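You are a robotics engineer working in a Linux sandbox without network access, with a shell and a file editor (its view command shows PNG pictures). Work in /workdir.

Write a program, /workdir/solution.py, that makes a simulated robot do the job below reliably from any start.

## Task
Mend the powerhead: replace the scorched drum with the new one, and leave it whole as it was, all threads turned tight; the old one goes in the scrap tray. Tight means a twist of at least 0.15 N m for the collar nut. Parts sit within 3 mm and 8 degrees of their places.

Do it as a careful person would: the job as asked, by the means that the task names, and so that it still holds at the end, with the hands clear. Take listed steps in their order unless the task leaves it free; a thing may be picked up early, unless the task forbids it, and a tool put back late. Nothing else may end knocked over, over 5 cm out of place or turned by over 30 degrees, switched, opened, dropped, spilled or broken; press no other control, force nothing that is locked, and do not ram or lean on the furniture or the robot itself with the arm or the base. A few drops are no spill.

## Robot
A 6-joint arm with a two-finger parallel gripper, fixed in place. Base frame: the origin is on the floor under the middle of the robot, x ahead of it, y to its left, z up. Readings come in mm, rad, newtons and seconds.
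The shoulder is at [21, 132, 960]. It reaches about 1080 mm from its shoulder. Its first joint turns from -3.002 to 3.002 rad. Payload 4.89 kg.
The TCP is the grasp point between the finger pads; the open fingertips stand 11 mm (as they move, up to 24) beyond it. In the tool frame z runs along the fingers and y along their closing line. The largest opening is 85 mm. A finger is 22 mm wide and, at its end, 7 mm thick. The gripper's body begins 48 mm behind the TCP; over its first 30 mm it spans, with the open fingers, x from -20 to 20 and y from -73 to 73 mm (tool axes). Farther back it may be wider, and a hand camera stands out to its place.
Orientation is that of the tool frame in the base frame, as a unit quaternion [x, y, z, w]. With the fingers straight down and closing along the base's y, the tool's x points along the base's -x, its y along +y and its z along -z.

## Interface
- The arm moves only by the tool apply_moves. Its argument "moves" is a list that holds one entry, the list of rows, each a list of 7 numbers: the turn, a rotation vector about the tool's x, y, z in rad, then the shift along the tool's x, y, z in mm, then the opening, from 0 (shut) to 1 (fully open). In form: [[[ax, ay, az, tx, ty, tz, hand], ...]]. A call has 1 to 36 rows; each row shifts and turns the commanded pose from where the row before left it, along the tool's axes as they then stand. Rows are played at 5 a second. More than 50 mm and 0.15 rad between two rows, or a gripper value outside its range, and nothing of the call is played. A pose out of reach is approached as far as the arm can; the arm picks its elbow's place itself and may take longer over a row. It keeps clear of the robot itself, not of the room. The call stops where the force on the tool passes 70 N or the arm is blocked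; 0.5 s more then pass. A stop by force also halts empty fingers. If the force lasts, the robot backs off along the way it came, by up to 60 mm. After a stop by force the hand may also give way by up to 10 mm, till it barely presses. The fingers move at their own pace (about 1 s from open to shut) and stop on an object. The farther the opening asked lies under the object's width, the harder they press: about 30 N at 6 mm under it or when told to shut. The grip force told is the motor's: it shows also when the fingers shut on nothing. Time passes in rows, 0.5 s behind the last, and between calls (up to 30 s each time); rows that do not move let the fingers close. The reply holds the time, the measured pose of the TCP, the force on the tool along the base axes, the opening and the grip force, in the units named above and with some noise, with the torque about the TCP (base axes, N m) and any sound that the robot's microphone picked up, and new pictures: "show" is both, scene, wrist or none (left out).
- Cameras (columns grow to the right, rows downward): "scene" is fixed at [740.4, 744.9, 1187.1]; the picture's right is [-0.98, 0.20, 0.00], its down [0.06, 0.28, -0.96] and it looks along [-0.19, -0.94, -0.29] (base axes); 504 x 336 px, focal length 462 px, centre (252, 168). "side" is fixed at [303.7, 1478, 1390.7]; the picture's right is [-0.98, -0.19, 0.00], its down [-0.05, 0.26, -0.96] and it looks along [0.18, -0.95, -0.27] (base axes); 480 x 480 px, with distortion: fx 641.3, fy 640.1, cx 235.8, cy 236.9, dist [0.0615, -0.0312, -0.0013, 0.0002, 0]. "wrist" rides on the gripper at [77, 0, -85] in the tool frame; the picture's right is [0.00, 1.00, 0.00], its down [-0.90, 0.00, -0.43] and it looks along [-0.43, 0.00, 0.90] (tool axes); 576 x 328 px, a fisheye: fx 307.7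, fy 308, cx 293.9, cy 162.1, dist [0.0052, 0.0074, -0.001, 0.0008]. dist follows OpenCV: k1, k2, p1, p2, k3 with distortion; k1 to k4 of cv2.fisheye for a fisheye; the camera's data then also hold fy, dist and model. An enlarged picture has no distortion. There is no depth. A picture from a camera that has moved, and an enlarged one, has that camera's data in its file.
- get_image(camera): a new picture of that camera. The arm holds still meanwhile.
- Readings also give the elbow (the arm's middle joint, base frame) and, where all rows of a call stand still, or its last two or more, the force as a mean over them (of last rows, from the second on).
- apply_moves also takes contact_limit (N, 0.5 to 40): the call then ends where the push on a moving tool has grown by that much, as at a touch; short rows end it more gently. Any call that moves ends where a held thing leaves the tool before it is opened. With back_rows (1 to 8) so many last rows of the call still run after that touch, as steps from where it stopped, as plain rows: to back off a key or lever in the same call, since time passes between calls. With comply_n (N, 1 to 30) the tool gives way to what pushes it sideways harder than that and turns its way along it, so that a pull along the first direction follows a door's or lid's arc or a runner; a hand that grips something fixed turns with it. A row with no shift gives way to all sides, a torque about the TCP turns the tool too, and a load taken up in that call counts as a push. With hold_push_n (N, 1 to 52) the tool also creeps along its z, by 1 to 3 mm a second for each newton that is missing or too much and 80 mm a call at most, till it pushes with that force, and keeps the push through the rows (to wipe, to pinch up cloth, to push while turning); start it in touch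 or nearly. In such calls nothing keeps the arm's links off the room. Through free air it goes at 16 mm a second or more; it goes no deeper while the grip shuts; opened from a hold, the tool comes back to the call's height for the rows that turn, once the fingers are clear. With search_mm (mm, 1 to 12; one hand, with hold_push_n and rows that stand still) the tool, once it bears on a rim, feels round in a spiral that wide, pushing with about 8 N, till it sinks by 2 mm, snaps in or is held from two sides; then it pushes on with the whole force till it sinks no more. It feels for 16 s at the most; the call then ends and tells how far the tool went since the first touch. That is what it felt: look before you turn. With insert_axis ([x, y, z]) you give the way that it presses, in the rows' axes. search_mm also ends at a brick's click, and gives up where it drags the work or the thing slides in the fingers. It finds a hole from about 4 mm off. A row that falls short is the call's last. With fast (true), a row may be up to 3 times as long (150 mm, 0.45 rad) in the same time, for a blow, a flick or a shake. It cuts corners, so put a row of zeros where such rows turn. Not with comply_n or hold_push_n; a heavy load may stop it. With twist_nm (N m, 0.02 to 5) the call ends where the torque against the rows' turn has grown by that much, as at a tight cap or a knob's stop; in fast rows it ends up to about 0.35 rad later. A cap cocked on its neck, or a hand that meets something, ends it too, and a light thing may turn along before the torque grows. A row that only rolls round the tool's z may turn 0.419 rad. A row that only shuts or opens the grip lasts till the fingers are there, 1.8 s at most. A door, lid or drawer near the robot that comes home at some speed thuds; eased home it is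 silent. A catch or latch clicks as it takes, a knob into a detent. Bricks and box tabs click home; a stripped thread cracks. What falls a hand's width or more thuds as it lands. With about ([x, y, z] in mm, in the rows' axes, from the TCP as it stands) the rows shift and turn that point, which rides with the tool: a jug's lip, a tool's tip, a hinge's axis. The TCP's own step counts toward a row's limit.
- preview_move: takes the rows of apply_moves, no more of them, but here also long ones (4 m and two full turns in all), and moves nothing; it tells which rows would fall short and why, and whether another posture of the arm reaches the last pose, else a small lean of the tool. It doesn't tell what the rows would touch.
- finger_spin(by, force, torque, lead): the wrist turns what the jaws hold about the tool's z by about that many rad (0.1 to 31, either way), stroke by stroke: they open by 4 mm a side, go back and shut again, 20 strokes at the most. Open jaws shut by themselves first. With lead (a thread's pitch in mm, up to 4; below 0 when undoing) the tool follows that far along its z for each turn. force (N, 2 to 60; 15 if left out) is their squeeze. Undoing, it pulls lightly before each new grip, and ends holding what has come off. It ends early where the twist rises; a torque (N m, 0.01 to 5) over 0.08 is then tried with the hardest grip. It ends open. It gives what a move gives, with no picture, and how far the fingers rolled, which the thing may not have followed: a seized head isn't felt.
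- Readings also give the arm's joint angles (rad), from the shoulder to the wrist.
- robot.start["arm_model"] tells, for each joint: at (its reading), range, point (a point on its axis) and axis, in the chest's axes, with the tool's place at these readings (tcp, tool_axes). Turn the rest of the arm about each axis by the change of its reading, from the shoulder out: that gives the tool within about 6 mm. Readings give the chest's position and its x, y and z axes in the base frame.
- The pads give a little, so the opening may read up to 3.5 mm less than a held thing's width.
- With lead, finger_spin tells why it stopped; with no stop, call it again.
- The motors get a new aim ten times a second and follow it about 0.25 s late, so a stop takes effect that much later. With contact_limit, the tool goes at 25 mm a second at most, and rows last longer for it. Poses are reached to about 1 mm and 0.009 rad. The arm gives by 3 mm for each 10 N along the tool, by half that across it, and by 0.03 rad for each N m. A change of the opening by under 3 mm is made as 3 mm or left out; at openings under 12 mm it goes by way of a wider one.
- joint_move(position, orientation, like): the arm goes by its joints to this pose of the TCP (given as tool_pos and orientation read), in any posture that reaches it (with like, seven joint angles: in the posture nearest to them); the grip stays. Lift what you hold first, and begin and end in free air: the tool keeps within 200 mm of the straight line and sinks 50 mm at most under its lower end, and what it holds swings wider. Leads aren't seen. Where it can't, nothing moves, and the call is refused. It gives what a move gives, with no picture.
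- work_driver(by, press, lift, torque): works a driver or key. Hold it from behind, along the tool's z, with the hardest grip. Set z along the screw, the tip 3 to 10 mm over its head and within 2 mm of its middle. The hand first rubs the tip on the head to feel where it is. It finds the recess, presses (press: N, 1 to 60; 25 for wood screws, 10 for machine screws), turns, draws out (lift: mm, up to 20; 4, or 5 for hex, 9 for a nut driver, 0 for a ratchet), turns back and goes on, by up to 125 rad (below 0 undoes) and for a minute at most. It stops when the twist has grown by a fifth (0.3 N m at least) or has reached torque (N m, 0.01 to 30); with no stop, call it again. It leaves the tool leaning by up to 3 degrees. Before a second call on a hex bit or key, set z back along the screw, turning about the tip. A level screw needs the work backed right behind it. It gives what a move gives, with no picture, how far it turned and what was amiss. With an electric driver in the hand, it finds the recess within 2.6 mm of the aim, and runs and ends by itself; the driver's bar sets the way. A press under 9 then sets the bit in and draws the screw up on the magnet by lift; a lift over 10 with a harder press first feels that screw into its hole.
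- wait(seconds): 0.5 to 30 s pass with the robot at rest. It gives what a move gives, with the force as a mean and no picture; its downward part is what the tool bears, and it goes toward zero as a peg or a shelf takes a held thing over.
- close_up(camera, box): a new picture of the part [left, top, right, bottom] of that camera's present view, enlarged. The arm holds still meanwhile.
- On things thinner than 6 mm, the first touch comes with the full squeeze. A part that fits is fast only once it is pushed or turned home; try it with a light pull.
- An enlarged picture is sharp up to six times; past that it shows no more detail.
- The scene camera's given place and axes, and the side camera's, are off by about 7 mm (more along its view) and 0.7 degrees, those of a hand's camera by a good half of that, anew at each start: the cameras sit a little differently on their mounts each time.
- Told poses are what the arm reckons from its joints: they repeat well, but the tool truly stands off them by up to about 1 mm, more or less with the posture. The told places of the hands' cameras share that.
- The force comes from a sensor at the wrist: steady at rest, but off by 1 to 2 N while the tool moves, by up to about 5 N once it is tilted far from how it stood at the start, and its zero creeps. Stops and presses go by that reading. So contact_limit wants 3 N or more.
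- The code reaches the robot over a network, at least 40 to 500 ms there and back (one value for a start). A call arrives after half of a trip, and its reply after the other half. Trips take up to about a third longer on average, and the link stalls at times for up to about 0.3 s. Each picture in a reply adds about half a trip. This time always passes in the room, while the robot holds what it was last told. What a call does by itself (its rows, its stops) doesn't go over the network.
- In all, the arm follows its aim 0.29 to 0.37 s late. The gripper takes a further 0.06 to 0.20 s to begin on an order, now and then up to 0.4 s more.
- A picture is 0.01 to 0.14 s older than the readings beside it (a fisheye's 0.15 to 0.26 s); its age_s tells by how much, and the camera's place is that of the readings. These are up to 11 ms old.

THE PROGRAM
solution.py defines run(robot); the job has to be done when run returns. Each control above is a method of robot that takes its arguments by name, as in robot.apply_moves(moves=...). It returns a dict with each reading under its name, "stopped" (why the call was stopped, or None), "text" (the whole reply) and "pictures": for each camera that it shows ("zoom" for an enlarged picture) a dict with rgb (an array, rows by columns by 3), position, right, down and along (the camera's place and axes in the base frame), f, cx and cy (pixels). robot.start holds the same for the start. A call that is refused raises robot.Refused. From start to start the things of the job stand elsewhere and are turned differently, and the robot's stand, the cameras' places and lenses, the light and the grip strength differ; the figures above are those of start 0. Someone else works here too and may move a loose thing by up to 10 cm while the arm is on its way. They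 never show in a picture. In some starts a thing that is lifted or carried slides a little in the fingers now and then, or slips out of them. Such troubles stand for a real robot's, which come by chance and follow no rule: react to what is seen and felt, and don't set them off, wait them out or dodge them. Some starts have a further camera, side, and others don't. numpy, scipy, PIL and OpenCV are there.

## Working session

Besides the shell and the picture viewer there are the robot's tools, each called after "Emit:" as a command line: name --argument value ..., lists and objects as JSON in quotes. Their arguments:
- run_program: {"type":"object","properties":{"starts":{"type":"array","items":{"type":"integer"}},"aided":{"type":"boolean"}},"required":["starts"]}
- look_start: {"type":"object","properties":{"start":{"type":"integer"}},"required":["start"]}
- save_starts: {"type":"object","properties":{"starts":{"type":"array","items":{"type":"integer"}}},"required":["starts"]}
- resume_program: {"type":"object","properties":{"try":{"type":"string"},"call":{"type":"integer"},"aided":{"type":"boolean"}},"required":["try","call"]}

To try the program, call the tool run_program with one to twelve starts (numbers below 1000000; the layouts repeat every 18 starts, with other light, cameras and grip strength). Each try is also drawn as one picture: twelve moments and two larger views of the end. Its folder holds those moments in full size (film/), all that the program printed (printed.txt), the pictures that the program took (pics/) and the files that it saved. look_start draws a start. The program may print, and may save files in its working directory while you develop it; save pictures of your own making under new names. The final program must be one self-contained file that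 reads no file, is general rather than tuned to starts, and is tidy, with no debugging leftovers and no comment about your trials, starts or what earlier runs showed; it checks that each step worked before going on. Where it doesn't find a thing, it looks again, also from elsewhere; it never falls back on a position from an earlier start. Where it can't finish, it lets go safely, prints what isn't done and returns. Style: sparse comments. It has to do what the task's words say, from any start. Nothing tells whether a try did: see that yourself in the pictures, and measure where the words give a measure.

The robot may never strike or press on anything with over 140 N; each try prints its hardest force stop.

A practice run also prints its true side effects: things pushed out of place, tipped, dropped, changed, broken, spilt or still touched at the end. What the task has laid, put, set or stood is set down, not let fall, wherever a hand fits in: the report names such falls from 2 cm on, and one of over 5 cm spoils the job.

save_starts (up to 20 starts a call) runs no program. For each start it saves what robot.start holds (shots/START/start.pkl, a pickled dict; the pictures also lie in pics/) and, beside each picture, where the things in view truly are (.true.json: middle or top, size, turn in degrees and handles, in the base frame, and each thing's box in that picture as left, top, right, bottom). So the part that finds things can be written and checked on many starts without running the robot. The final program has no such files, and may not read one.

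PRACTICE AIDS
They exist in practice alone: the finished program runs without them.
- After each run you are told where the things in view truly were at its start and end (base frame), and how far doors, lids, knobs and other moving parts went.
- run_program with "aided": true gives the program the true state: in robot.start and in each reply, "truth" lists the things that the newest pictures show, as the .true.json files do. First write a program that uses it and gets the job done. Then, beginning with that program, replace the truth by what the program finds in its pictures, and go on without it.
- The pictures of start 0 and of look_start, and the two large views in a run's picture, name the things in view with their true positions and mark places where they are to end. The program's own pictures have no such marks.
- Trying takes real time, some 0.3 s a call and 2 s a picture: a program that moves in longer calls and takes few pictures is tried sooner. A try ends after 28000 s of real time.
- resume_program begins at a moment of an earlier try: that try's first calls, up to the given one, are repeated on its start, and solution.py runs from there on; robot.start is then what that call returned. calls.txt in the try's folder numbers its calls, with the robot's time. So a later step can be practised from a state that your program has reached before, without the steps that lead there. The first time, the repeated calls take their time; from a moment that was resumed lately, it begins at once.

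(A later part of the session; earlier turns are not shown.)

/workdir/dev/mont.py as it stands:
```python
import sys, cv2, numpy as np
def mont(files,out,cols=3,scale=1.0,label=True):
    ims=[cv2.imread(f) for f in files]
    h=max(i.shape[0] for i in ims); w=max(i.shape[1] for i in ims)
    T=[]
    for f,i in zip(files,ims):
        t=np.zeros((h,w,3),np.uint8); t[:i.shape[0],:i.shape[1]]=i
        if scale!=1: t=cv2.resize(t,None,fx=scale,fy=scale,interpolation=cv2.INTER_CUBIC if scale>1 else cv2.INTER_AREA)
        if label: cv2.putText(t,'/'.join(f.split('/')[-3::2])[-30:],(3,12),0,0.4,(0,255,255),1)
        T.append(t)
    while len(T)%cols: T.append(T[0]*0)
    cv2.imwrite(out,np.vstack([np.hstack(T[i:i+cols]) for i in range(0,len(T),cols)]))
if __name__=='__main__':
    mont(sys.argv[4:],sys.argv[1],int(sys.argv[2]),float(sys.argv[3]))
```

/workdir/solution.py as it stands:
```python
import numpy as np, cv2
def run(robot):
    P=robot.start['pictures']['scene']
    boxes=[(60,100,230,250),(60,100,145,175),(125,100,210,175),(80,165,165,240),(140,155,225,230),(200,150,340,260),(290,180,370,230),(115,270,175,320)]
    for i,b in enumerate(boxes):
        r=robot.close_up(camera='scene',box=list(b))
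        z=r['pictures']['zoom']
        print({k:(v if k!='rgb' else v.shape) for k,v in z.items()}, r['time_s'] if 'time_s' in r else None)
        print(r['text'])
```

View /workdir/dev/a.png

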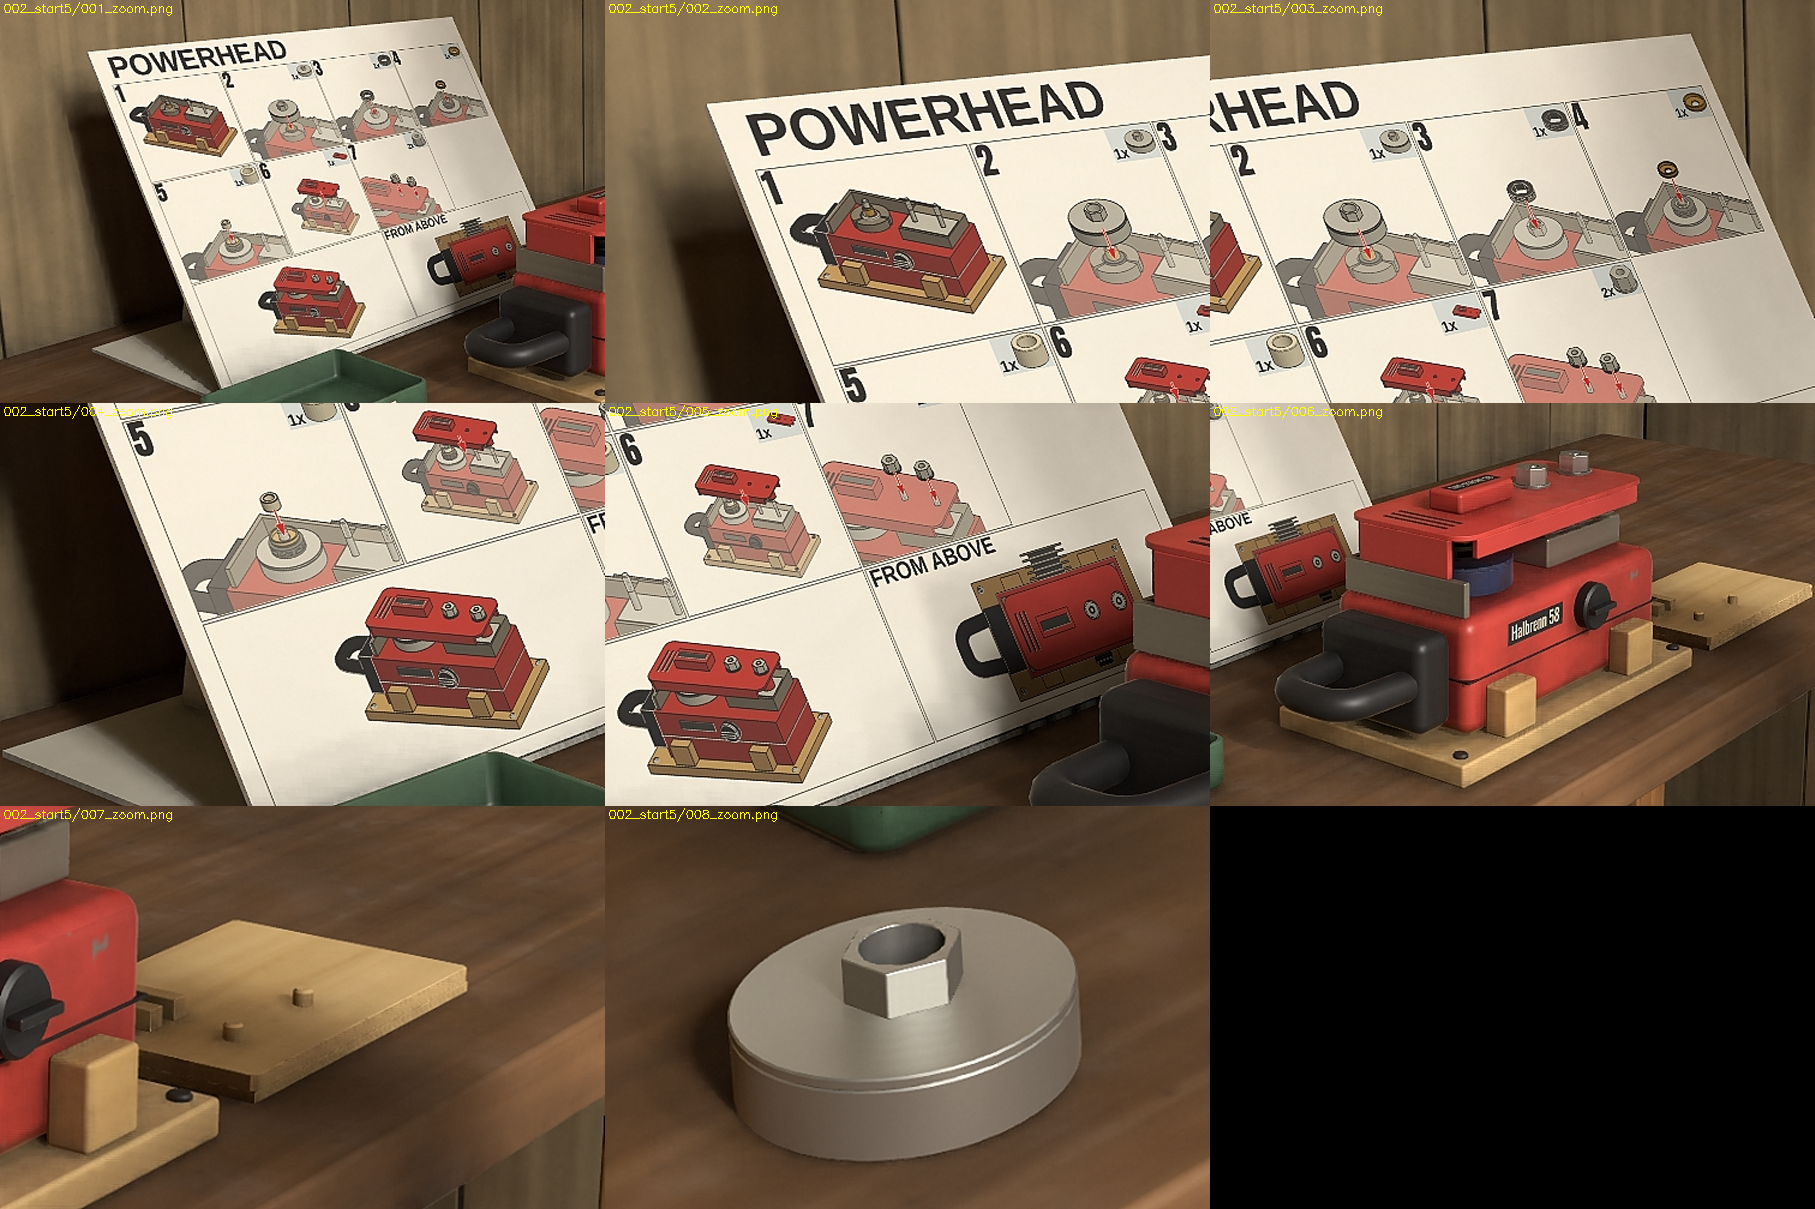

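```bash
cd /workdir; cat > dev/lib0.py <<'E'
import numpy as np, cv2, pickle, json
from scipy.spatial.transform import Rotation as Rot

def down(yaw):
    """Tool straight down, its x (camera side) at heading yaw."""
    c,s=np.cos(yaw),np.sin(yaw)
    return np.array([[c,s,0],[s,-c,0],[0,0,-1.0]])

class Arm:
    def __init__(s,robot):
        s.r=robot; s.take(robot.start); s.sync(); s.hand=min(1,s.last['gripper_width']/85)
    def take(s,rep):
        s.last=rep
        s.p=np.array(rep['tool_pos'],float); s.R=Rot.from_quat(rep['orientation']).as_matrix()
        s.f=np.array(rep['ft_force']); s.w=rep['gripper_width']
        return rep
    def sync(s): s.cp=s.p.copy(); s.cR=s.R.copy()
    def log(s,tag=''):
        L=s.last
        print(f"[{L['time_s']:.1f}] {tag} p={s.p} cmd={np.round(s.cp,1)} yaw={np.degrees(np.arctan2(s.R[1,0],s.R[0,0])):.1f} z={np.round(s.R[:,2],3)} f={s.f} t={L['torque']} w={s.w} g={L['grip_force']} q={L['joint angles']} stop={L['stopped']}", {k:v for k,v in L.items() if k not in ('time_s','tool_pos','orientation','ft_force','torque','gripper_width','grip_force','joint angles','elbow','chest position','chest axes','text','pictures','truth','stopped','arm_model')})
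    def go(s,p=None,R=None,hand=None,step=45,astep=0.14,hold=0,tag='go',**kw):
        p=s.cp if p is None else np.array(p,float); R=s.cR if R is None else R
        if hand is not None: s.hand=hand
        rv=Rot.from_matrix(s.cR.T@R).as_rotvec()
        n=int(max(1,np.ceil(np.linalg.norm(p-s.cp)/step),np.ceil(np.linalg.norm(rv)/astep)))
        rows=[];Rc=s.cR.copy();dp=(p-s.cp)/n;dR=Rot.from_rotvec(rv/n).as_matrix()
        for i in range(n):
            rows.append([*map(float,rv/n),*map(float,Rc.T@dp),float(s.hand)]);Rc=Rc@dR
        rows+=[[0,0,0,0,0,0,float(s.hand)]]*hold
        for i in range(0,len(rows),36):
            rep=s.take(s.r.apply_moves(moves=[rows[i:i+36]],**kw))
            if rep['stopped']: break
        s.cp,s.cR=p.copy(),R.copy()
        s.log(tag)
        if rep['stopped']: s.sync()
        return rep
    def pic(s,cam='wrist'):
        return s.r.get_image(camera=cam)['pictures'][cam]
    def zoom(s,box,cam='wrist'):
        return s.r.close_up(camera=cam,box=[int(b) for b in box])['pictures']['zoom']

def proj(c,P):
    P=np.asarray(P,float)-c['position']
    x,y,z=P@c['right'],P@c['down'],P@c['along']
    if c.get('model')=='fisheye':
        r=np.hypot(x,y)+1e-9; th=np.arctan2(r,z); k=c['dist']
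        td=th*(1+k[0]*th**2+k[1]*th**4+k[2]*th**6+k[3]*th**8)
        return np.stack([c['cx']+c['f']*td*x/r,c['cy']+c['fy']*td*y/r],-1)
    return np.stack([c['cx']+c['f']*x/z,c['cy']+c.get('fy',c['f'])*y/z],-1)
def things(rep):
    T={}
    tr=rep['truth']
    for t in (tr['things'] if isinstance(tr,dict) else tr):
        T.setdefault(t['name'],[]).append(t)
    return T
E
cat > dev/e1.py <<'E'
def run(robot):
    print(robot.start['truth'])
    a=Arm(robot)
    D=np.array([583.,-456,0]); U=np.array([-1,-1,0])/2**.5; V=np.array([1,-1,0])/2**.5; Z=np.array([0,0,1.])
    W=lambda u,v,z: D+u*U+v*V+z*Z
    yawV=np.radians(135)
    a.go(W(60,-60,1050),down(yawV))
    c=a.pic(); print({k:v for k,v in c.items() if k!='rgb'})
    a.go(W(60,20,1050),down(yawV))
    c=a.pic()
    for uu in (-70,30,130,230):
      for (vv,zz) in ((235,900),(190,820)):
        q=proj(c,W(uu,vv,zz)); a.zoom([q[0]-60,q[1]-35,q[0]+60,q[1]+35])
    a.go(W(60,0,930))
    c=a.pic()
    for uu in (0,77,125):
        q=proj(c,W(uu,0,858)); a.zoom([q[0]-80,q[1]-45,q[0]+80,q[1]+45])
    a.go(W(280,-15,930)); a.pic()
    a.go(W(280,-15,820)); a.pic()
    a.go(W(280,-15,1000));a.go(W(-230,0,1000)); a.pic()
    a.zoom([380,20,504,110],'scene')
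E
cat dev/lib0.py dev/e1.py > solution.py
```

```text
(no output)
```

Emit:
run_program --starts '[5]' --aided true

```text
start 5: the program crashed; ended at 5 s after 5 calls; force stops 0; side effects: none; picture: runs/003_start5/film.png
truly, at the start (base frame, mm): new drum middle [793.0, -188.0, 734.0], turned 53.0 degrees; rim sprocket middle [583.0, -456.0, 829.0], turned -135.0 degrees; clutch cover middle [551.0, -489.0, 846.0], turned -135.0 degrees; collar nut middle [529.0, -511.0, 859.0], turned -135.0 degrees; collar nut middle [495.0, -544.0, 859.0], turned -135.0 degrees; scorched drum middle [583.0, -456.0, 821.0], turned -135.0 degrees; scrap tray top [806.0, -361.0, 724.0], turned -135.0 degrees; clutch parts board middle [375.0, -643.0, 729.0], turned -135.0 degrees
truly, at the end (base frame, mm): new drum middle [793.0, -188.0, 734.0], turned 53.0 degrees; rim sprocket middle [583.0, -456.0, 829.0], turned -135.0 degrees; clutch cover middle [551.0, -489.0, 846.0], turned -135.0 degrees; collar nut middle [529.0, -511.0, 859.0], turned -135.0 degrees; collar nut middle [495.0, -544.0, 859.0], turned -135.0 degrees; scorched drum middle [583.0, -456.0, 821.0], turned -135.0 degrees; scrap tray top [806.0, -361.0, 724.0], turned -135.0 degrees; clutch leaflet middle [807.0, -620.0, 853.0], turned -133.0 degrees; clutch parts board middle [375.0, -643.0, 729.0], turned -135.0 degrees; scrap tray middle [806.0, -361.0, 734.0], turned -135.0 degrees
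re': [551.0, -489.0, 846.0], 'size': [194.0, 92.0, 40.0], 'yaw': -135.0, 'tilt': 0, 'foot_top_z': [826.0, 866.0]}, {'name': 'collar nut', 'centre': [529.0, -511.0, 859.0], 'size': [24.0, 24.0, 13.0], 'yaw': -135.0, 'tilt': 0, 'foot_top_z': [852.0, 865.0]}, {'name': 'collar nut', 'centre': [495.0, -544.0, 859.0], 'size': [24.0, 24.0, 13.0], 'yaw': -135.0, 'tilt': 0, 'foot_top_z': [852.0, 865.0]}, {'name': 'scorched drum', 'centre': [583.0, -456.0, 821.0], 'size': [68.0, 68.0, 28.0], 'yaw': -135.0, 'tilt': 0, 'foot_top_z': [807.0, 834.0]}, {'name': 'scrap tray', 'top': [806.0, -361.0, 724.0], 'size': [120.0, 100.0], 'yaw': -135.0}, {'name': 'clutch parts board', 'centre': [375.0, -643.0, 729.0], 'size': [160.0, 100.0, 18.0], 'yaw': -135.0, 'tilt': 0, 'foot_top_z': [720.0, 738.0]}]
[2.0] go p=[ 498.5 -456.2 1050.5] cmd=[ 498.1 -456.  1050. ] yaw=135.0 z=[-0.001  0.003 -1.   ] f=[0.  0.1 0.1] t=[-0.04, -0.01, 0.0] w=85.2 g=0.1 q=[-1.019, 0.319, 0.0, 1.433, 1.749, 1.569, -0.234] stop=None {"joints allow a turn about the tool's z of": [3.142, -2.793]}
{'position': array([ 444.4, -402.2, 1135.1]), 'right': array([0.7062, 0.708 , 0.0039]), 'down': array([ 0.6379, -0.6385,  0.4306]), 'along': array([ 0.3074, -0.3016, -0.9026]), 'f': 307.7, 'cx': 293.9, 'cy': 162.1, 'fy': 308.0, 'dist': array([ 0.0052,  0.0074, -0.001 ,  0.0008]), 'model': 'fisheye', 'age_s': 0.195}
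[4.0] go p=[ 554.7 -512.8 1050.7] cmd=[ 554.7 -512.6 1050. ] yaw=135.1 z=[-0.     0.004 -1.   ] f=[-0.1  0.1 -0.1] t=[-0.03, -0.03, 0.0] w=85.2 g=0.0 q=[-0.993, 0.517, 0.0, 1.147, 1.66, 1.567, -0.209] stop=None {"joints allow a turn about the tool's z of": [3.142, -2.793]}
Traceback (most recent call last):
  File "solution.py", line 68, in run
    q=proj(c,W(uu,vv,zz)); a.zoom([q[0]-60,q[1]-35,q[0]+60,q[1]+35])
                           ~~~~~~^^^^^^^^^^^^^^^^^^^^^^^^^^^^^^^^^^^
  File "solution.py", line 40, in zoom
    return s.r.close_up(camera=cam,box=[int(b) for b in box])['pictures']['zoom']
           ~~~~~~~~~~~~^^^^^^^^^^^^^^^^^^^^^^^^^^^^^^^^^^^^^^
Refused: 329 is not a number from 0 to 328
```

```bash
cd /workdir; python3 - <<'E'
s=open('dev/lib0.py').read()
s=s.replace("""        return s.r.close_up(camera=cam,box=[int(b) for b in box])""","""        W,H=(576,328) if cam=='wrist' else (504,336)
        box=np.clip(box,0,[W-8,H-8,W,H]); box[2]=max(box[2],box[0]+8); box[3]=max(box[3],box[1]+8)
        return s.r.close_up(camera=cam,box=[int(b) for b in box])""")
open('dev/lib0.py','w').write(s)
s=open('dev/e1.py').read()
s=s.replace("""    a.go(W(60,20,1050),down(yawV))
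""","""    a.go(W(96,0,1000),down(yawV)@Rot.from_rotvec([0,-0.5,0]).as_matrix())
""").replace("a.go(W(60,0,930))","a.go(W(60,0,930),down(yawV))").replace("print(robot.start['truth'])","")
open('dev/e1.py','w').write(s)
E
cat dev/lib0.py dev/e1.py > solution.py
```

```text
(no output)
```

Emit:
run_program --starts '[5]' --aided true

```text
start 5: the program ran to its end; ended at 26 s after 25 calls; force stops 0; side effects: none; picture: runs/004_start5/film.png
truly, at the start (base frame, mm): new drum middle [793.0, -188.0, 734.0], turned 53.0 degrees; rim sprocket middle [583.0, -456.0, 829.0], turned -135.0 degrees; clutch cover middle [551.0, -489.0, 846.0], turned -135.0 degrees; collar nut middle [529.0, -511.0, 859.0], turned -135.0 degrees; collar nut middle [495.0, -544.0, 859.0], turned -135.0 degrees; scorched drum middle [583.0, -456.0, 821.0], turned -135.0 degrees; scrap tray top [806.0, -361.0, 724.0], turned -135.0 degrees; clutch parts board middle [375.0, -643.0, 729.0], turned -135.0 degrees
truly, at the end (base frame, mm): new drum middle [793.0, -188.0, 734.0], turned 53.0 degrees; rim sprocket middle [583.0, -456.0, 829.0], turned -135.0 degrees; clutch cover middle [551.0, -489.0, 846.0], turned -135.0 degrees; collar nut middle [529.0, -511.0, 859.0], turned -135.0 degrees; collar nut middle [495.0, -544.0, 859.0], turned -135.0 degrees; scorched drum middle [583.0, -456.0, 821.0], turned -135.0 degrees; scrap tray top [806.0, -361.0, 724.0], turned -135.0 degrees; scrap tray middle [806.0, -361.0, 734.0], turned -135.0 degrees; clutch leaflet middle [807.0, -620.0, 853.0], turned -133.0 degrees
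[2.0] go p=[ 498.4 -456.4 1050.6] cmd=[ 498.1 -456.  1050. ] yaw=134.9 z=[-0.001  0.003 -1.   ] f=[-0.1  0.2  0.3] t=[-0.06, -0.02, 0.0] w=85.2 g=0.1 q=[-1.019, 0.321, 0.0, 1.431, 1.747, 1.569, -0.232] stop=None {"joints allow a turn about the tool's z of": [3.142, -2.793]}
{'position': array([ 444.3, -402.4, 1135.1]), 'right': array([0.7071, 0.7071, 0.0034]), 'down': array([ 0.6374, -0.6393,  0.4302]), 'along': array([ 0.3064, -0.302 , -0.9027]), 'f': 307.7, 'cx': 293.9, 'cy': 162.1, 'fy': 308.0, 'dist': array([ 0.0052,  0.0074, -0.001 ,  0.0008]), 'model': 'fisheye', 'age_s': 0.185}
[4.4] go p=[ 514.8 -523.9 1000.5] cmd=[ 515.1 -523.9 1000. ] yaw=134.8 z=[ 0.338 -0.338 -0.878] f=[-0.7  1.8  0.4] t=[-0.22, -0.09, -0.06] w=85.2 g=0.0 q=[-1.105, 0.321, 0.0, 1.772, 2.567, 1.419, -0.281] stop=None {"joints allow a turn about the tool's z of": [3.316, -2.793]}
[10.8] go p=[ 540.5 -499.1  930.1] cmd=[ 540.6 -498.4  930. ] yaw=135.0 z=[-0.001 -0.002 -1.   ] f=[-0.5  0.4 -0.2] t=[-0.07, -0.06, 0.02] w=85.2 g=0.0 q=[-0.998, 0.541, 0.0, 1.429, 1.97, 1.573, -0.211] stop=None {"joints allow a turn about the tool's z of": [3.142, -2.793]}
[15.8] go p=[ 375.3 -643.5  930.3] cmd=[ 374.4 -643.4  930. ] yaw=135.0 z=[-0.001 -0.002 -1.   ] f=[0.4 0.7 0. ] t=[-0.1, 0.06, 0.0] w=85.2 g=0.0 q=[-1.304, 0.593, 0.0, 1.342, 1.937, 1.573, -0.517] stop=None {"joints allow a turn about the tool's z of": [3.491, -2.443]}
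[18.9] go p=[ 374.2 -644.   820.4] cmd=[ 374.4 -643.4  820. ] yaw=135.0 z=[-0.001 -0.002 -1.   ] f=[0.2 0.3 0.5] t=[-0.04, 0.02, 0.0] w=85.2 g=0.0 q=[-1.306, 0.714, 0.0, 1.449, 2.162, 1.573, -0.518] stop=None {"joints allow a turn about the tool's z of": [3.491, -2.443]}
[21.2] go p=[ 374.4 -643.2 1000.9] cmd=[ 374.4 -643.4 1000. ] yaw=135.0 z=[-0.001 -0.002 -1.   ] f=[-0.1  0.5 -0.4] t=[-0.06, 0.0, -0.01] w=85.2 g=0.0 q=[-1.304, 0.543, 0.0, 1.237, 1.782, 1.573, -0.517] stop=None {"joints allow a turn about the tool's z of": [3.491, -2.443]}
[24.8] go p=[ 745.6 -292.9 1000.5] cmd=[ 745.6 -293.4 1000. ] yaw=135.0 z=[-0.003 -0.003 -1.   ] f=[-0.4 -0.6 -0.3] t=[0.08, -0.08, 0.0] w=85.2 g=0.1 q=[-0.583, 0.62, 0.0, 1.112, 1.731, 1.574, 0.202] stop=None {"joints allow a turn about the tool's z of": [2.793, -3.142]}
```

```bash
cd /workdir; ls runs/004_start5/pics/*.png; python3 dev/mont.py dev/a.png 3 1.1 $(ls runs/004_start5/pics/*.png | sed -n 4,13p);  python3 dev/mont.py dev/b.png 3 1.1 $(ls runs/004_start5/pics/*.png | sed -n 14,30p)
```

```text
runs/004_start5/pics/000_scene.png
runs/004_start5/pics/000_side.png
runs/004_start5/pics/000_wrist.png
runs/004_start5/pics/002_wrist.png
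runs/004_start5/pics/004_wrist.png
runs/004_start5/pics/005_zoom.png
runs/004_start5/pics/007_zoom.png
runs/004_start5/pics/008_zoom.png
runs/004_start5/pics/009_zoom.png
runs/004_start5/pics/010_zoom.png
runs/004_start5/pics/011_zoom.png
runs/004_start5/pics/012_zoom.png
runs/004_start5/pics/013_zoom.png
runs/004_start5/pics/016_wrist.png
runs/004_start5/pics/017_zoom.png
runs/004_start5/pics/018_zoom.png
runs/004_start5/pics/019_zoom.png
runs/004_start5/pics/022_wrist.png
runs/004_start5/pics/024_wrist.png
runs/004_start5/pics/028_wrist.png
runs/004_start5/pics/029_zoom.png
```

View /workdir/dev/a.png

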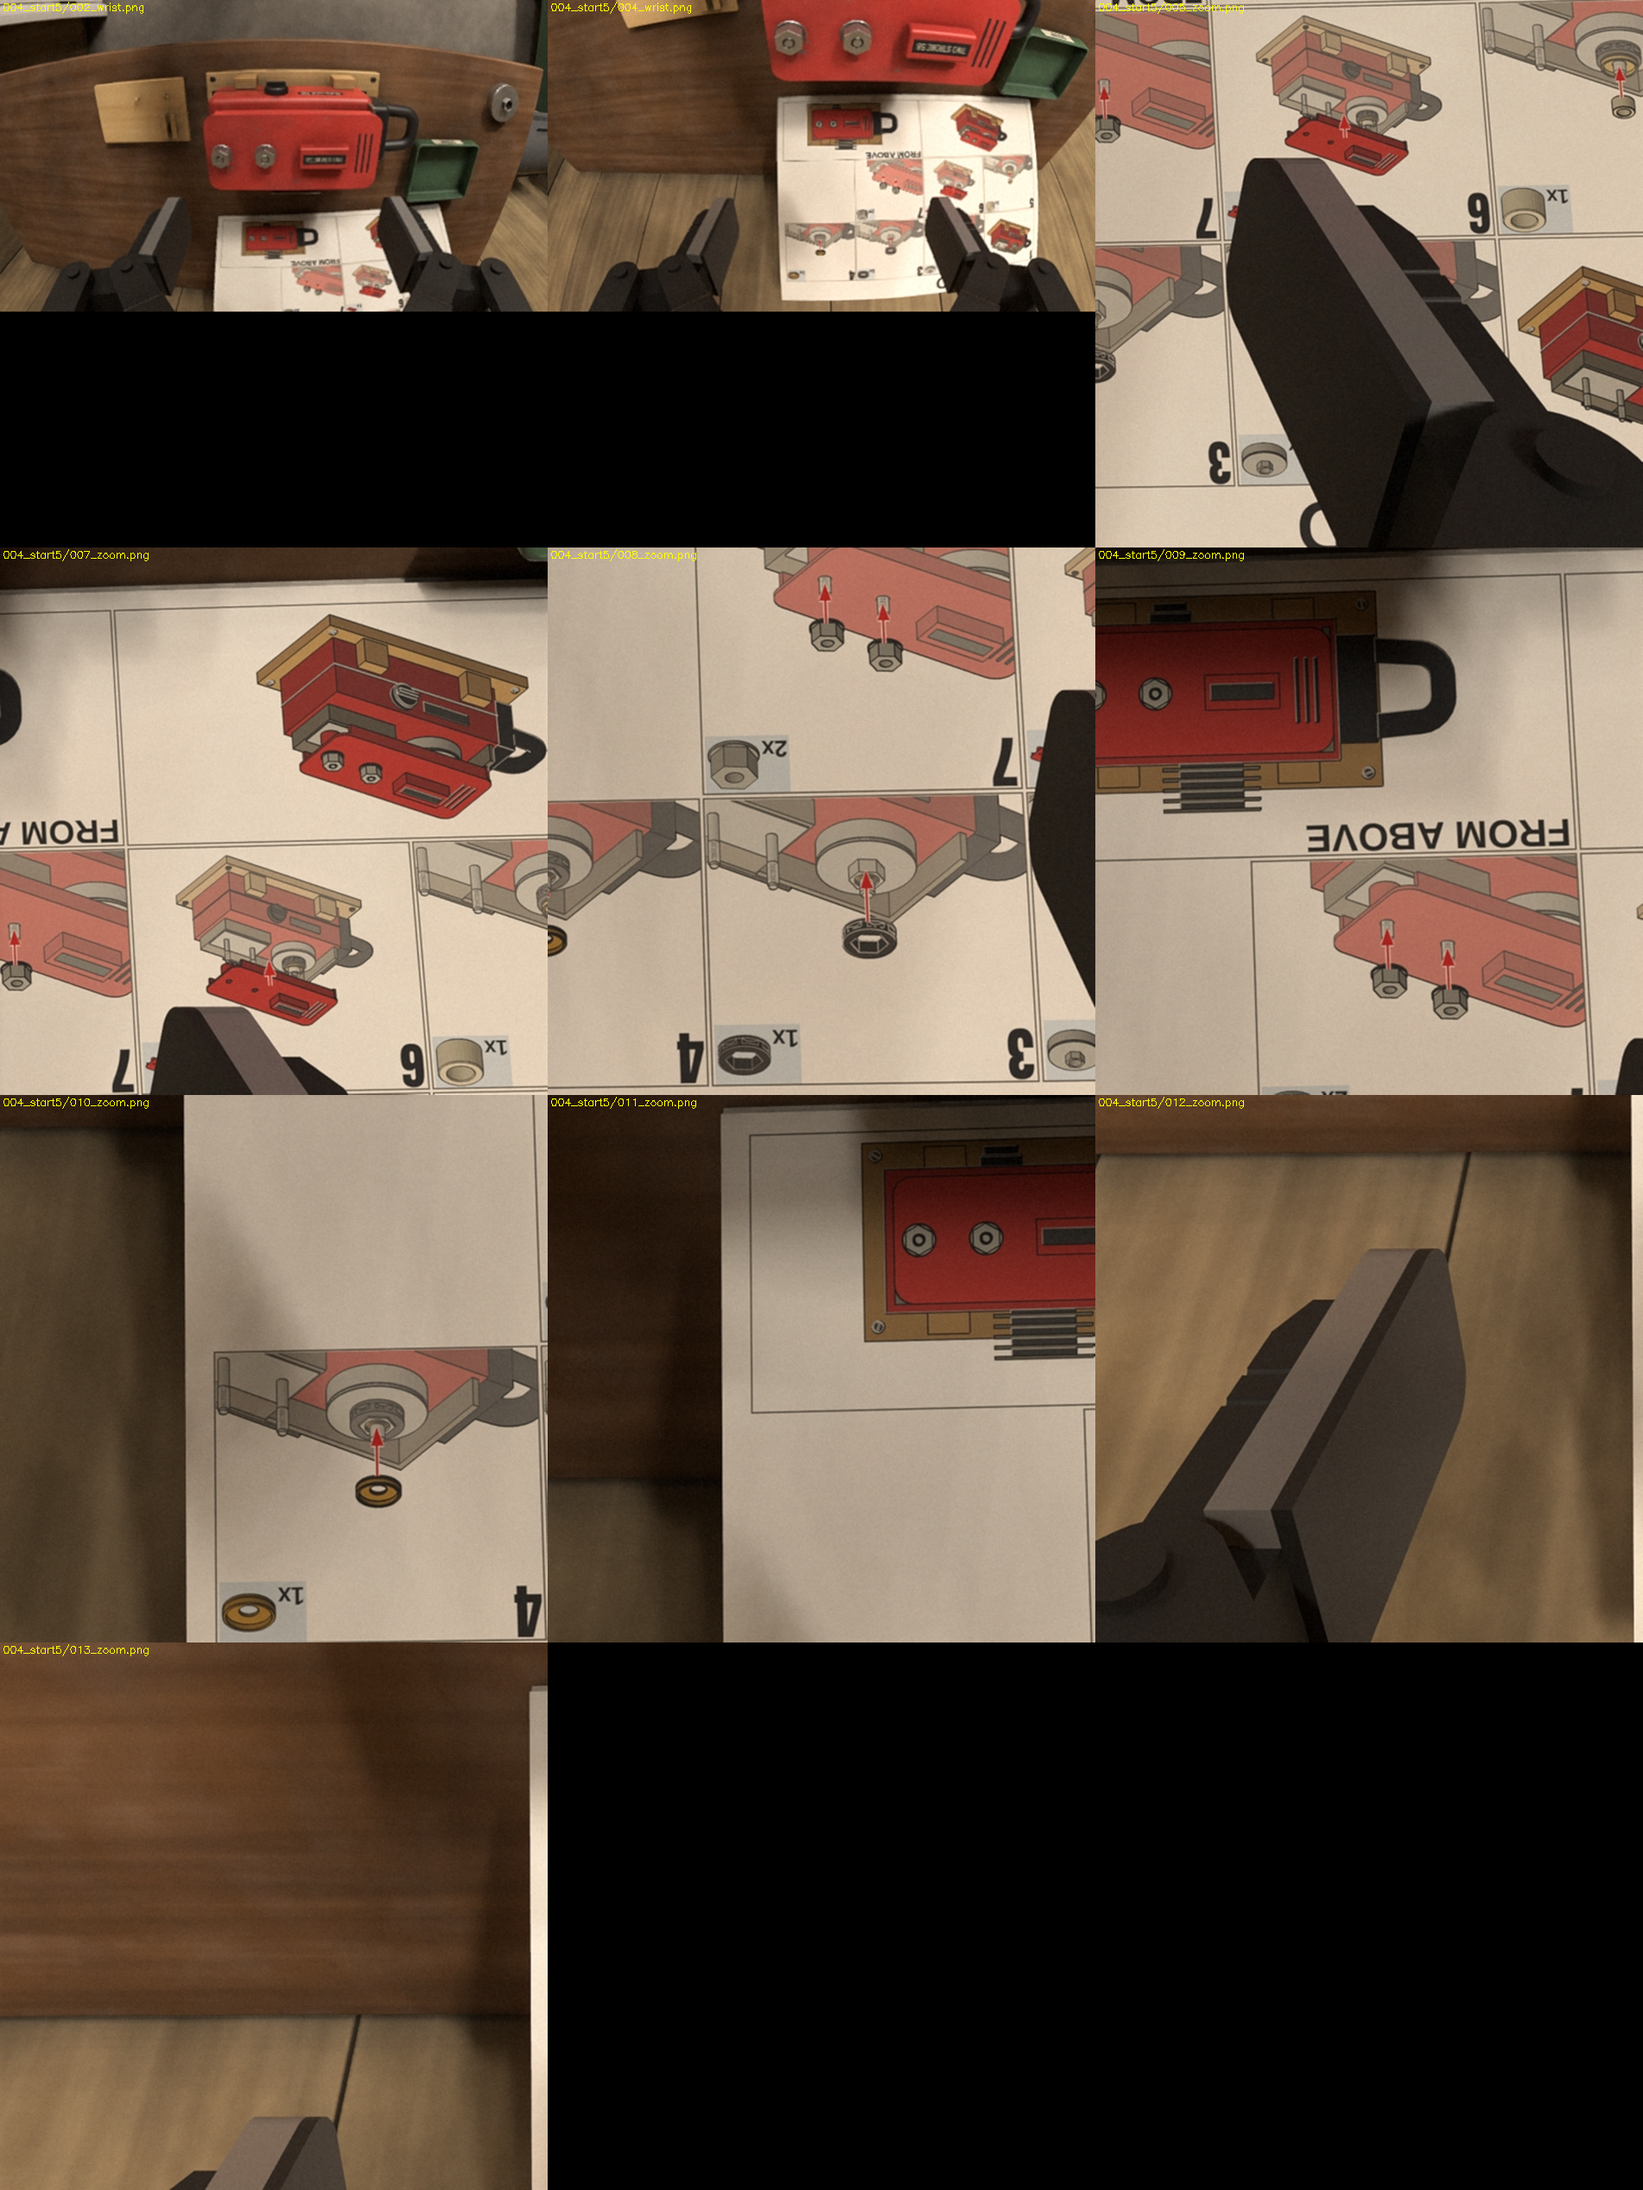

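View /workdir/dev/b.png

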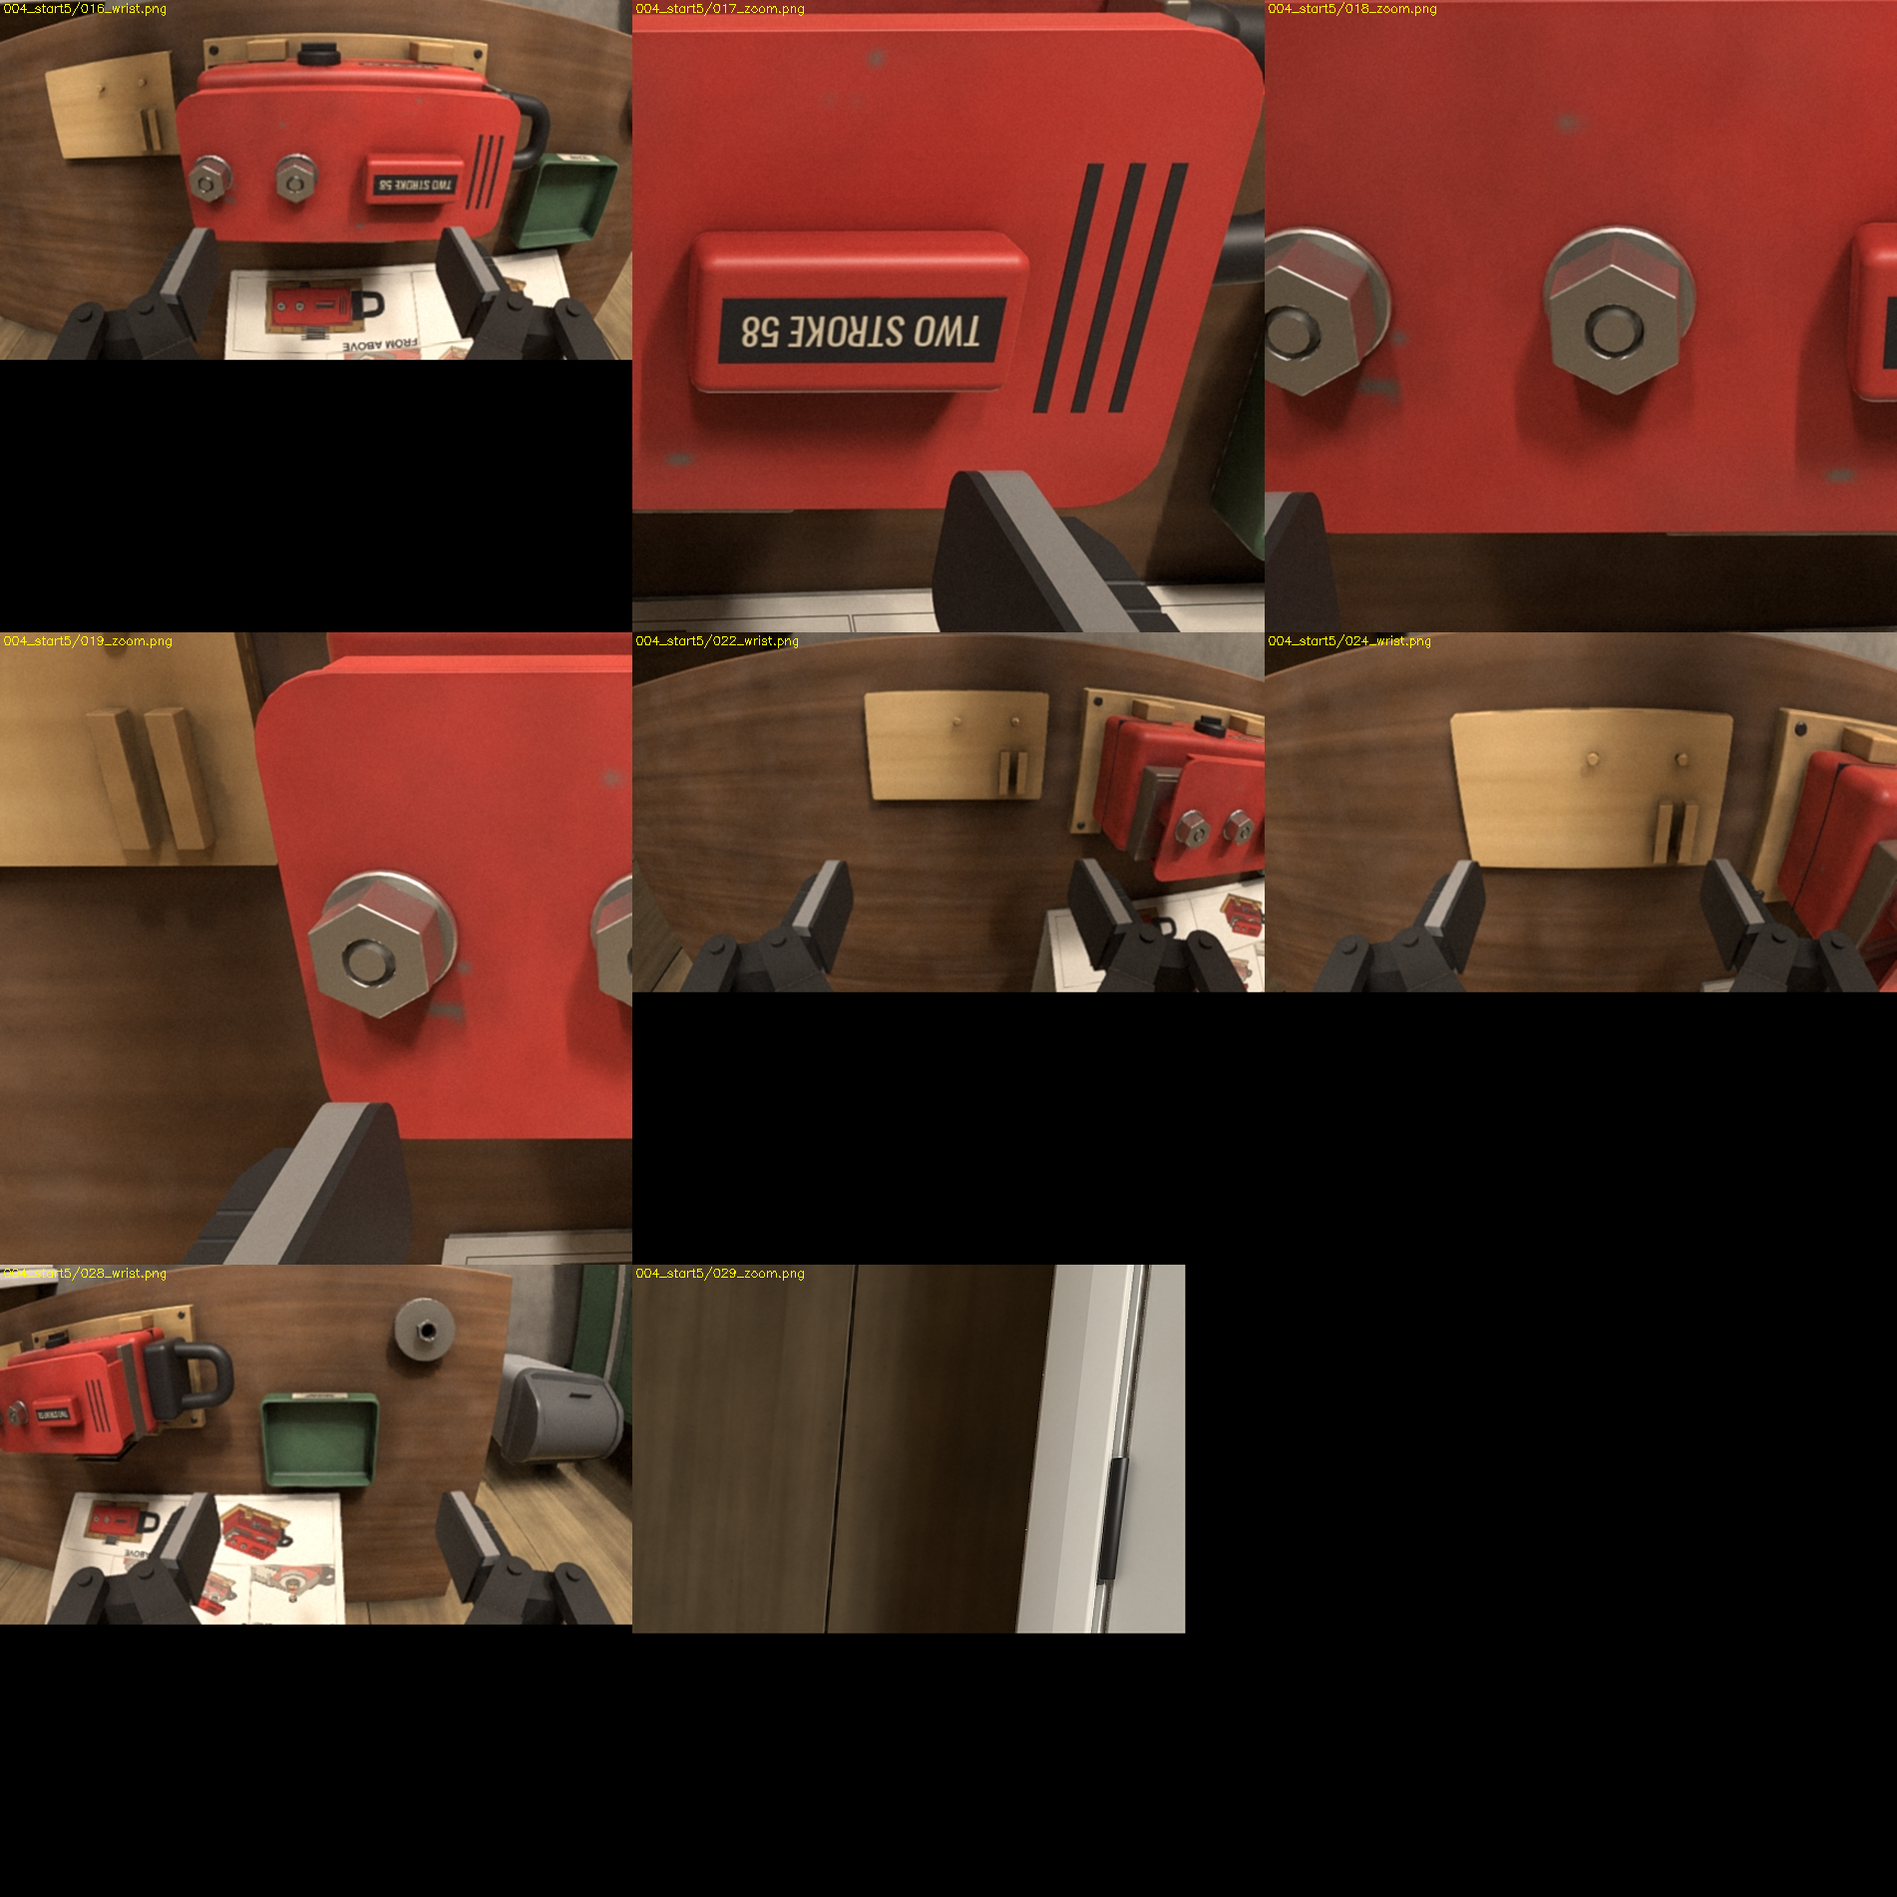

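```bash
cd /workdir; cat >> dev/lib0.py <<'E'
U=np.array([-1,-1,0])/2**.5; V=np.array([1,-1,0])/2**.5; Z=np.array([0,0,1.])
D=np.array([583.4,-456.2,0])
def W(u,v,z): return D+u*U+v*V+z*Z
def L(p): return np.round([(p-D)@U,(p-D)@V,p[2]],2)
yawV=np.radians(135)
def spin(a,**kw):
    r=a.take(a.r.finger_spin(**kw)); a.sync(); a.hand=a.w/85; a.log(f'spin{kw}'); print('   L',L(a.p))
    return r
def look(a,P,half=45):
    c=a.pic(); q=proj(c,P); return a.zoom([q[0]-half,q[1]-half,q[0]+half,q[1]+half])
E
cat > dev/e2.py <<'E'
def run(robot):
    a=Arm(robot)
    a.go(W(60,-60,1050),down(yawV))
    a.go(W(330,-15,780))
    for w in (0,20,40,70,85):
        a.go(W(330,-15,765),hand=w/85,hold=5)
        a.go(W(330,-15,735),step=1,contact_limit=4,tag=f'touch{w}')
        a.go(W(330,-15,765))
    a.go(W(330,-15,930),hand=32/85)
    a.go(W(125,0,930))
    a.go(W(125,0,879),step=10,contact_limit=6)
    look(a,W(125,0,865),70)
    spin(a,by=-12,force=30,torque=1.0,lead=-1.25)
    look(a,W(125,0,865),70)
E
cat dev/lib0.py dev/e2.py > solution.py
```

```text
(no output)
```

Emit:
run_program --starts '[5]' --aided true

```text
start 5: the program ran to its end; ended at 125 s after 25 calls; force stops 0; side effects: none; picture: runs/005_start5/film.png
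truly, at the start (base frame, mm): new drum middle [793.0, -188.0, 734.0], turned 53.0 degrees; rim sprocket middle [583.0, -456.0, 829.0], turned -135.0 degrees; clutch cover middle [551.0, -489.0, 846.0], turned -135.0 degrees; collar nut middle [529.0, -511.0, 859.0], turned -135.0 degrees; collar nut middle [495.0, -544.0, 859.0], turned -135.0 degrees; scorched drum middle [583.0, -456.0, 821.0], turned -135.0 degrees; scrap tray top [806.0, -361.0, 724.0], turned -135.0 degrees; clutch parts board middle [375.0, -643.0, 729.0], turned -135.0 degrees
truly, at the end (base frame, mm): new drum middle [793.0, -188.0, 734.0], turned 53.0 degrees; rim sprocket middle [583.0, -456.0, 829.0], turned -135.0 degrees; clutch cover middle [551.0, -489.0, 846.0], turned -135.0 degrees; collar nut middle [529.0, -511.0, 859.0], turned -135.0 degrees; collar nut middle [495.0, -544.0, 861.0], turned -168.0 degrees; scorched drum middle [583.0, -456.0, 821.0], turned -135.0 degrees; scrap tray top [806.0, -361.0, 724.0], turned -135.0 degrees; clutch parts board middle [375.0, -643.0, 729.0], turned -135.0 degrees; clutch leaflet middle [807.0, -620.0, 853.0], turned -133.0 degrees; scrap tray middle [806.0, -361.0, 734.0], turned -135.0 degrees
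.03, -0.01] w=70.0 g=0.1 q=[-1.365, 0.826, 0.0, 1.408, 2.236, 1.569, -0.579] stop=None {"joints allow a turn about the tool's z of": [3.491, -2.443]}
[41.8] go p=[ 339.3 -678.5  764.6] cmd=[ 339.4 -678.9  765. ] yaw=135.0 z=[ 0.001  0.002 -1.   ] f=[ 0.2  0.2 -0.3] t=[-0.04, 0.01, -0.01] w=84.8 g=0.1 q=[-1.365, 0.826, 0.0, 1.408, 2.234, 1.569, -0.579] stop=None {'mean force': [0.17, 0.34, -0.24], "joints allow a turn about the tool's z of": [3.491, -2.443]}
[48.1] touch85 p=[ 339.4 -678.9  740.9] cmd=[ 339.4 -678.9  735. ] yaw=135.0 z=[ 0.003  0.003 -1.   ] f=[0.6 0.5 1. ] t=[-0.03, 0.02, 0.0] w=85.2 g=0.2 q=[-1.365, 0.862, 0.0, 1.41, 2.272, 1.567, -0.579] stop=stopped in row 27: the force on the tool changed by as much as was asked; the commanded pose now lies on the row's line, as far along as the tool got {"joints allow a turn about the tool's z of": [3.491, -2.443], 'stopped in row 27': "the force on the tool changed by as much as was asked; the commanded pose now lies on the row's line, as far along as the tool got"}
[49.3] go p=[ 340.4 -678.5  764.4] cmd=[ 339.4 -678.9  765. ] yaw=135.0 z=[ 0.001  0.002 -1.   ] f=[-0.1  0.  -0.5] t=[0.0, -0.01, -0.01] w=84.8 g=0.1 q=[-1.363, 0.827, 0.0, 1.407, 2.234, 1.569, -0.578] stop=None {"joints allow a turn about the tool's z of": [3.491, -2.443]}
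[51.1] go p=[ 340.4 -677.8  929.4] cmd=[ 339.4 -678.9  930. ] yaw=135.0 z=[ 0.002 -0.001 -1.   ] f=[0.4 0.4 0.2] t=[-0.07, 0.05, -0.01] w=31.9 g=0.1 q=[-1.363, 0.634, 0.0, 1.279, 1.913, 1.569, -0.578] stop=None {"joints allow a turn about the tool's z of": [3.491, -2.443]}
[53.2] go p=[ 496.  -543.4  928.8] cmd=[ 495.  -544.6  930. ] yaw=135.0 z=[ 0.001 -0.003 -1.   ] f=[0.  0.3 0.1] t=[-0.06, -0.03, 0.0] w=31.9 g=0.2 q=[-1.087, 0.55, 0.0, 1.419, 1.97, 1.573, -0.302] stop=None {"joints allow a turn about the tool's z of": [3.316, -2.618]}
[56.2] go p=[ 496.1 -543.3  877.5] cmd=[ 495.  -544.6  879. ] yaw=135.0 z=[ 0.002 -0.001 -1.   ] f=[0.  0.8 0.6] t=[-0.11, 0.0, 0.01] w=31.9 g=0.1 q=[-1.089, 0.602, 0.0, 1.477, 2.08, 1.569, -0.304] stop=None {"joints allow a turn about the tool's z of": [3.316, -2.618]}
[123.8] spin{'by': -12, 'force': 30, 'torque': 1.0, 'lead': -1.25} p=[ 495.3 -544.3  881.2] cmd=[ 495.3 -544.3  881.2] yaw=101.9 z=[-0.01 -0.01 -1.  ] f=[ 0.1  0.  -0.2] t=[-0.01, 0.01, 0.0] w=29.2 g=0.2 q=[-1.086, 0.599, 0.0, 1.471, 2.073, 1.583, 0.278] stop=None {'mean force': [0.11, 0.14, -0.13], 'fingers rolled': -12.008, 'strokes': 6}
   L [124.59  -0.   881.2 ]
```

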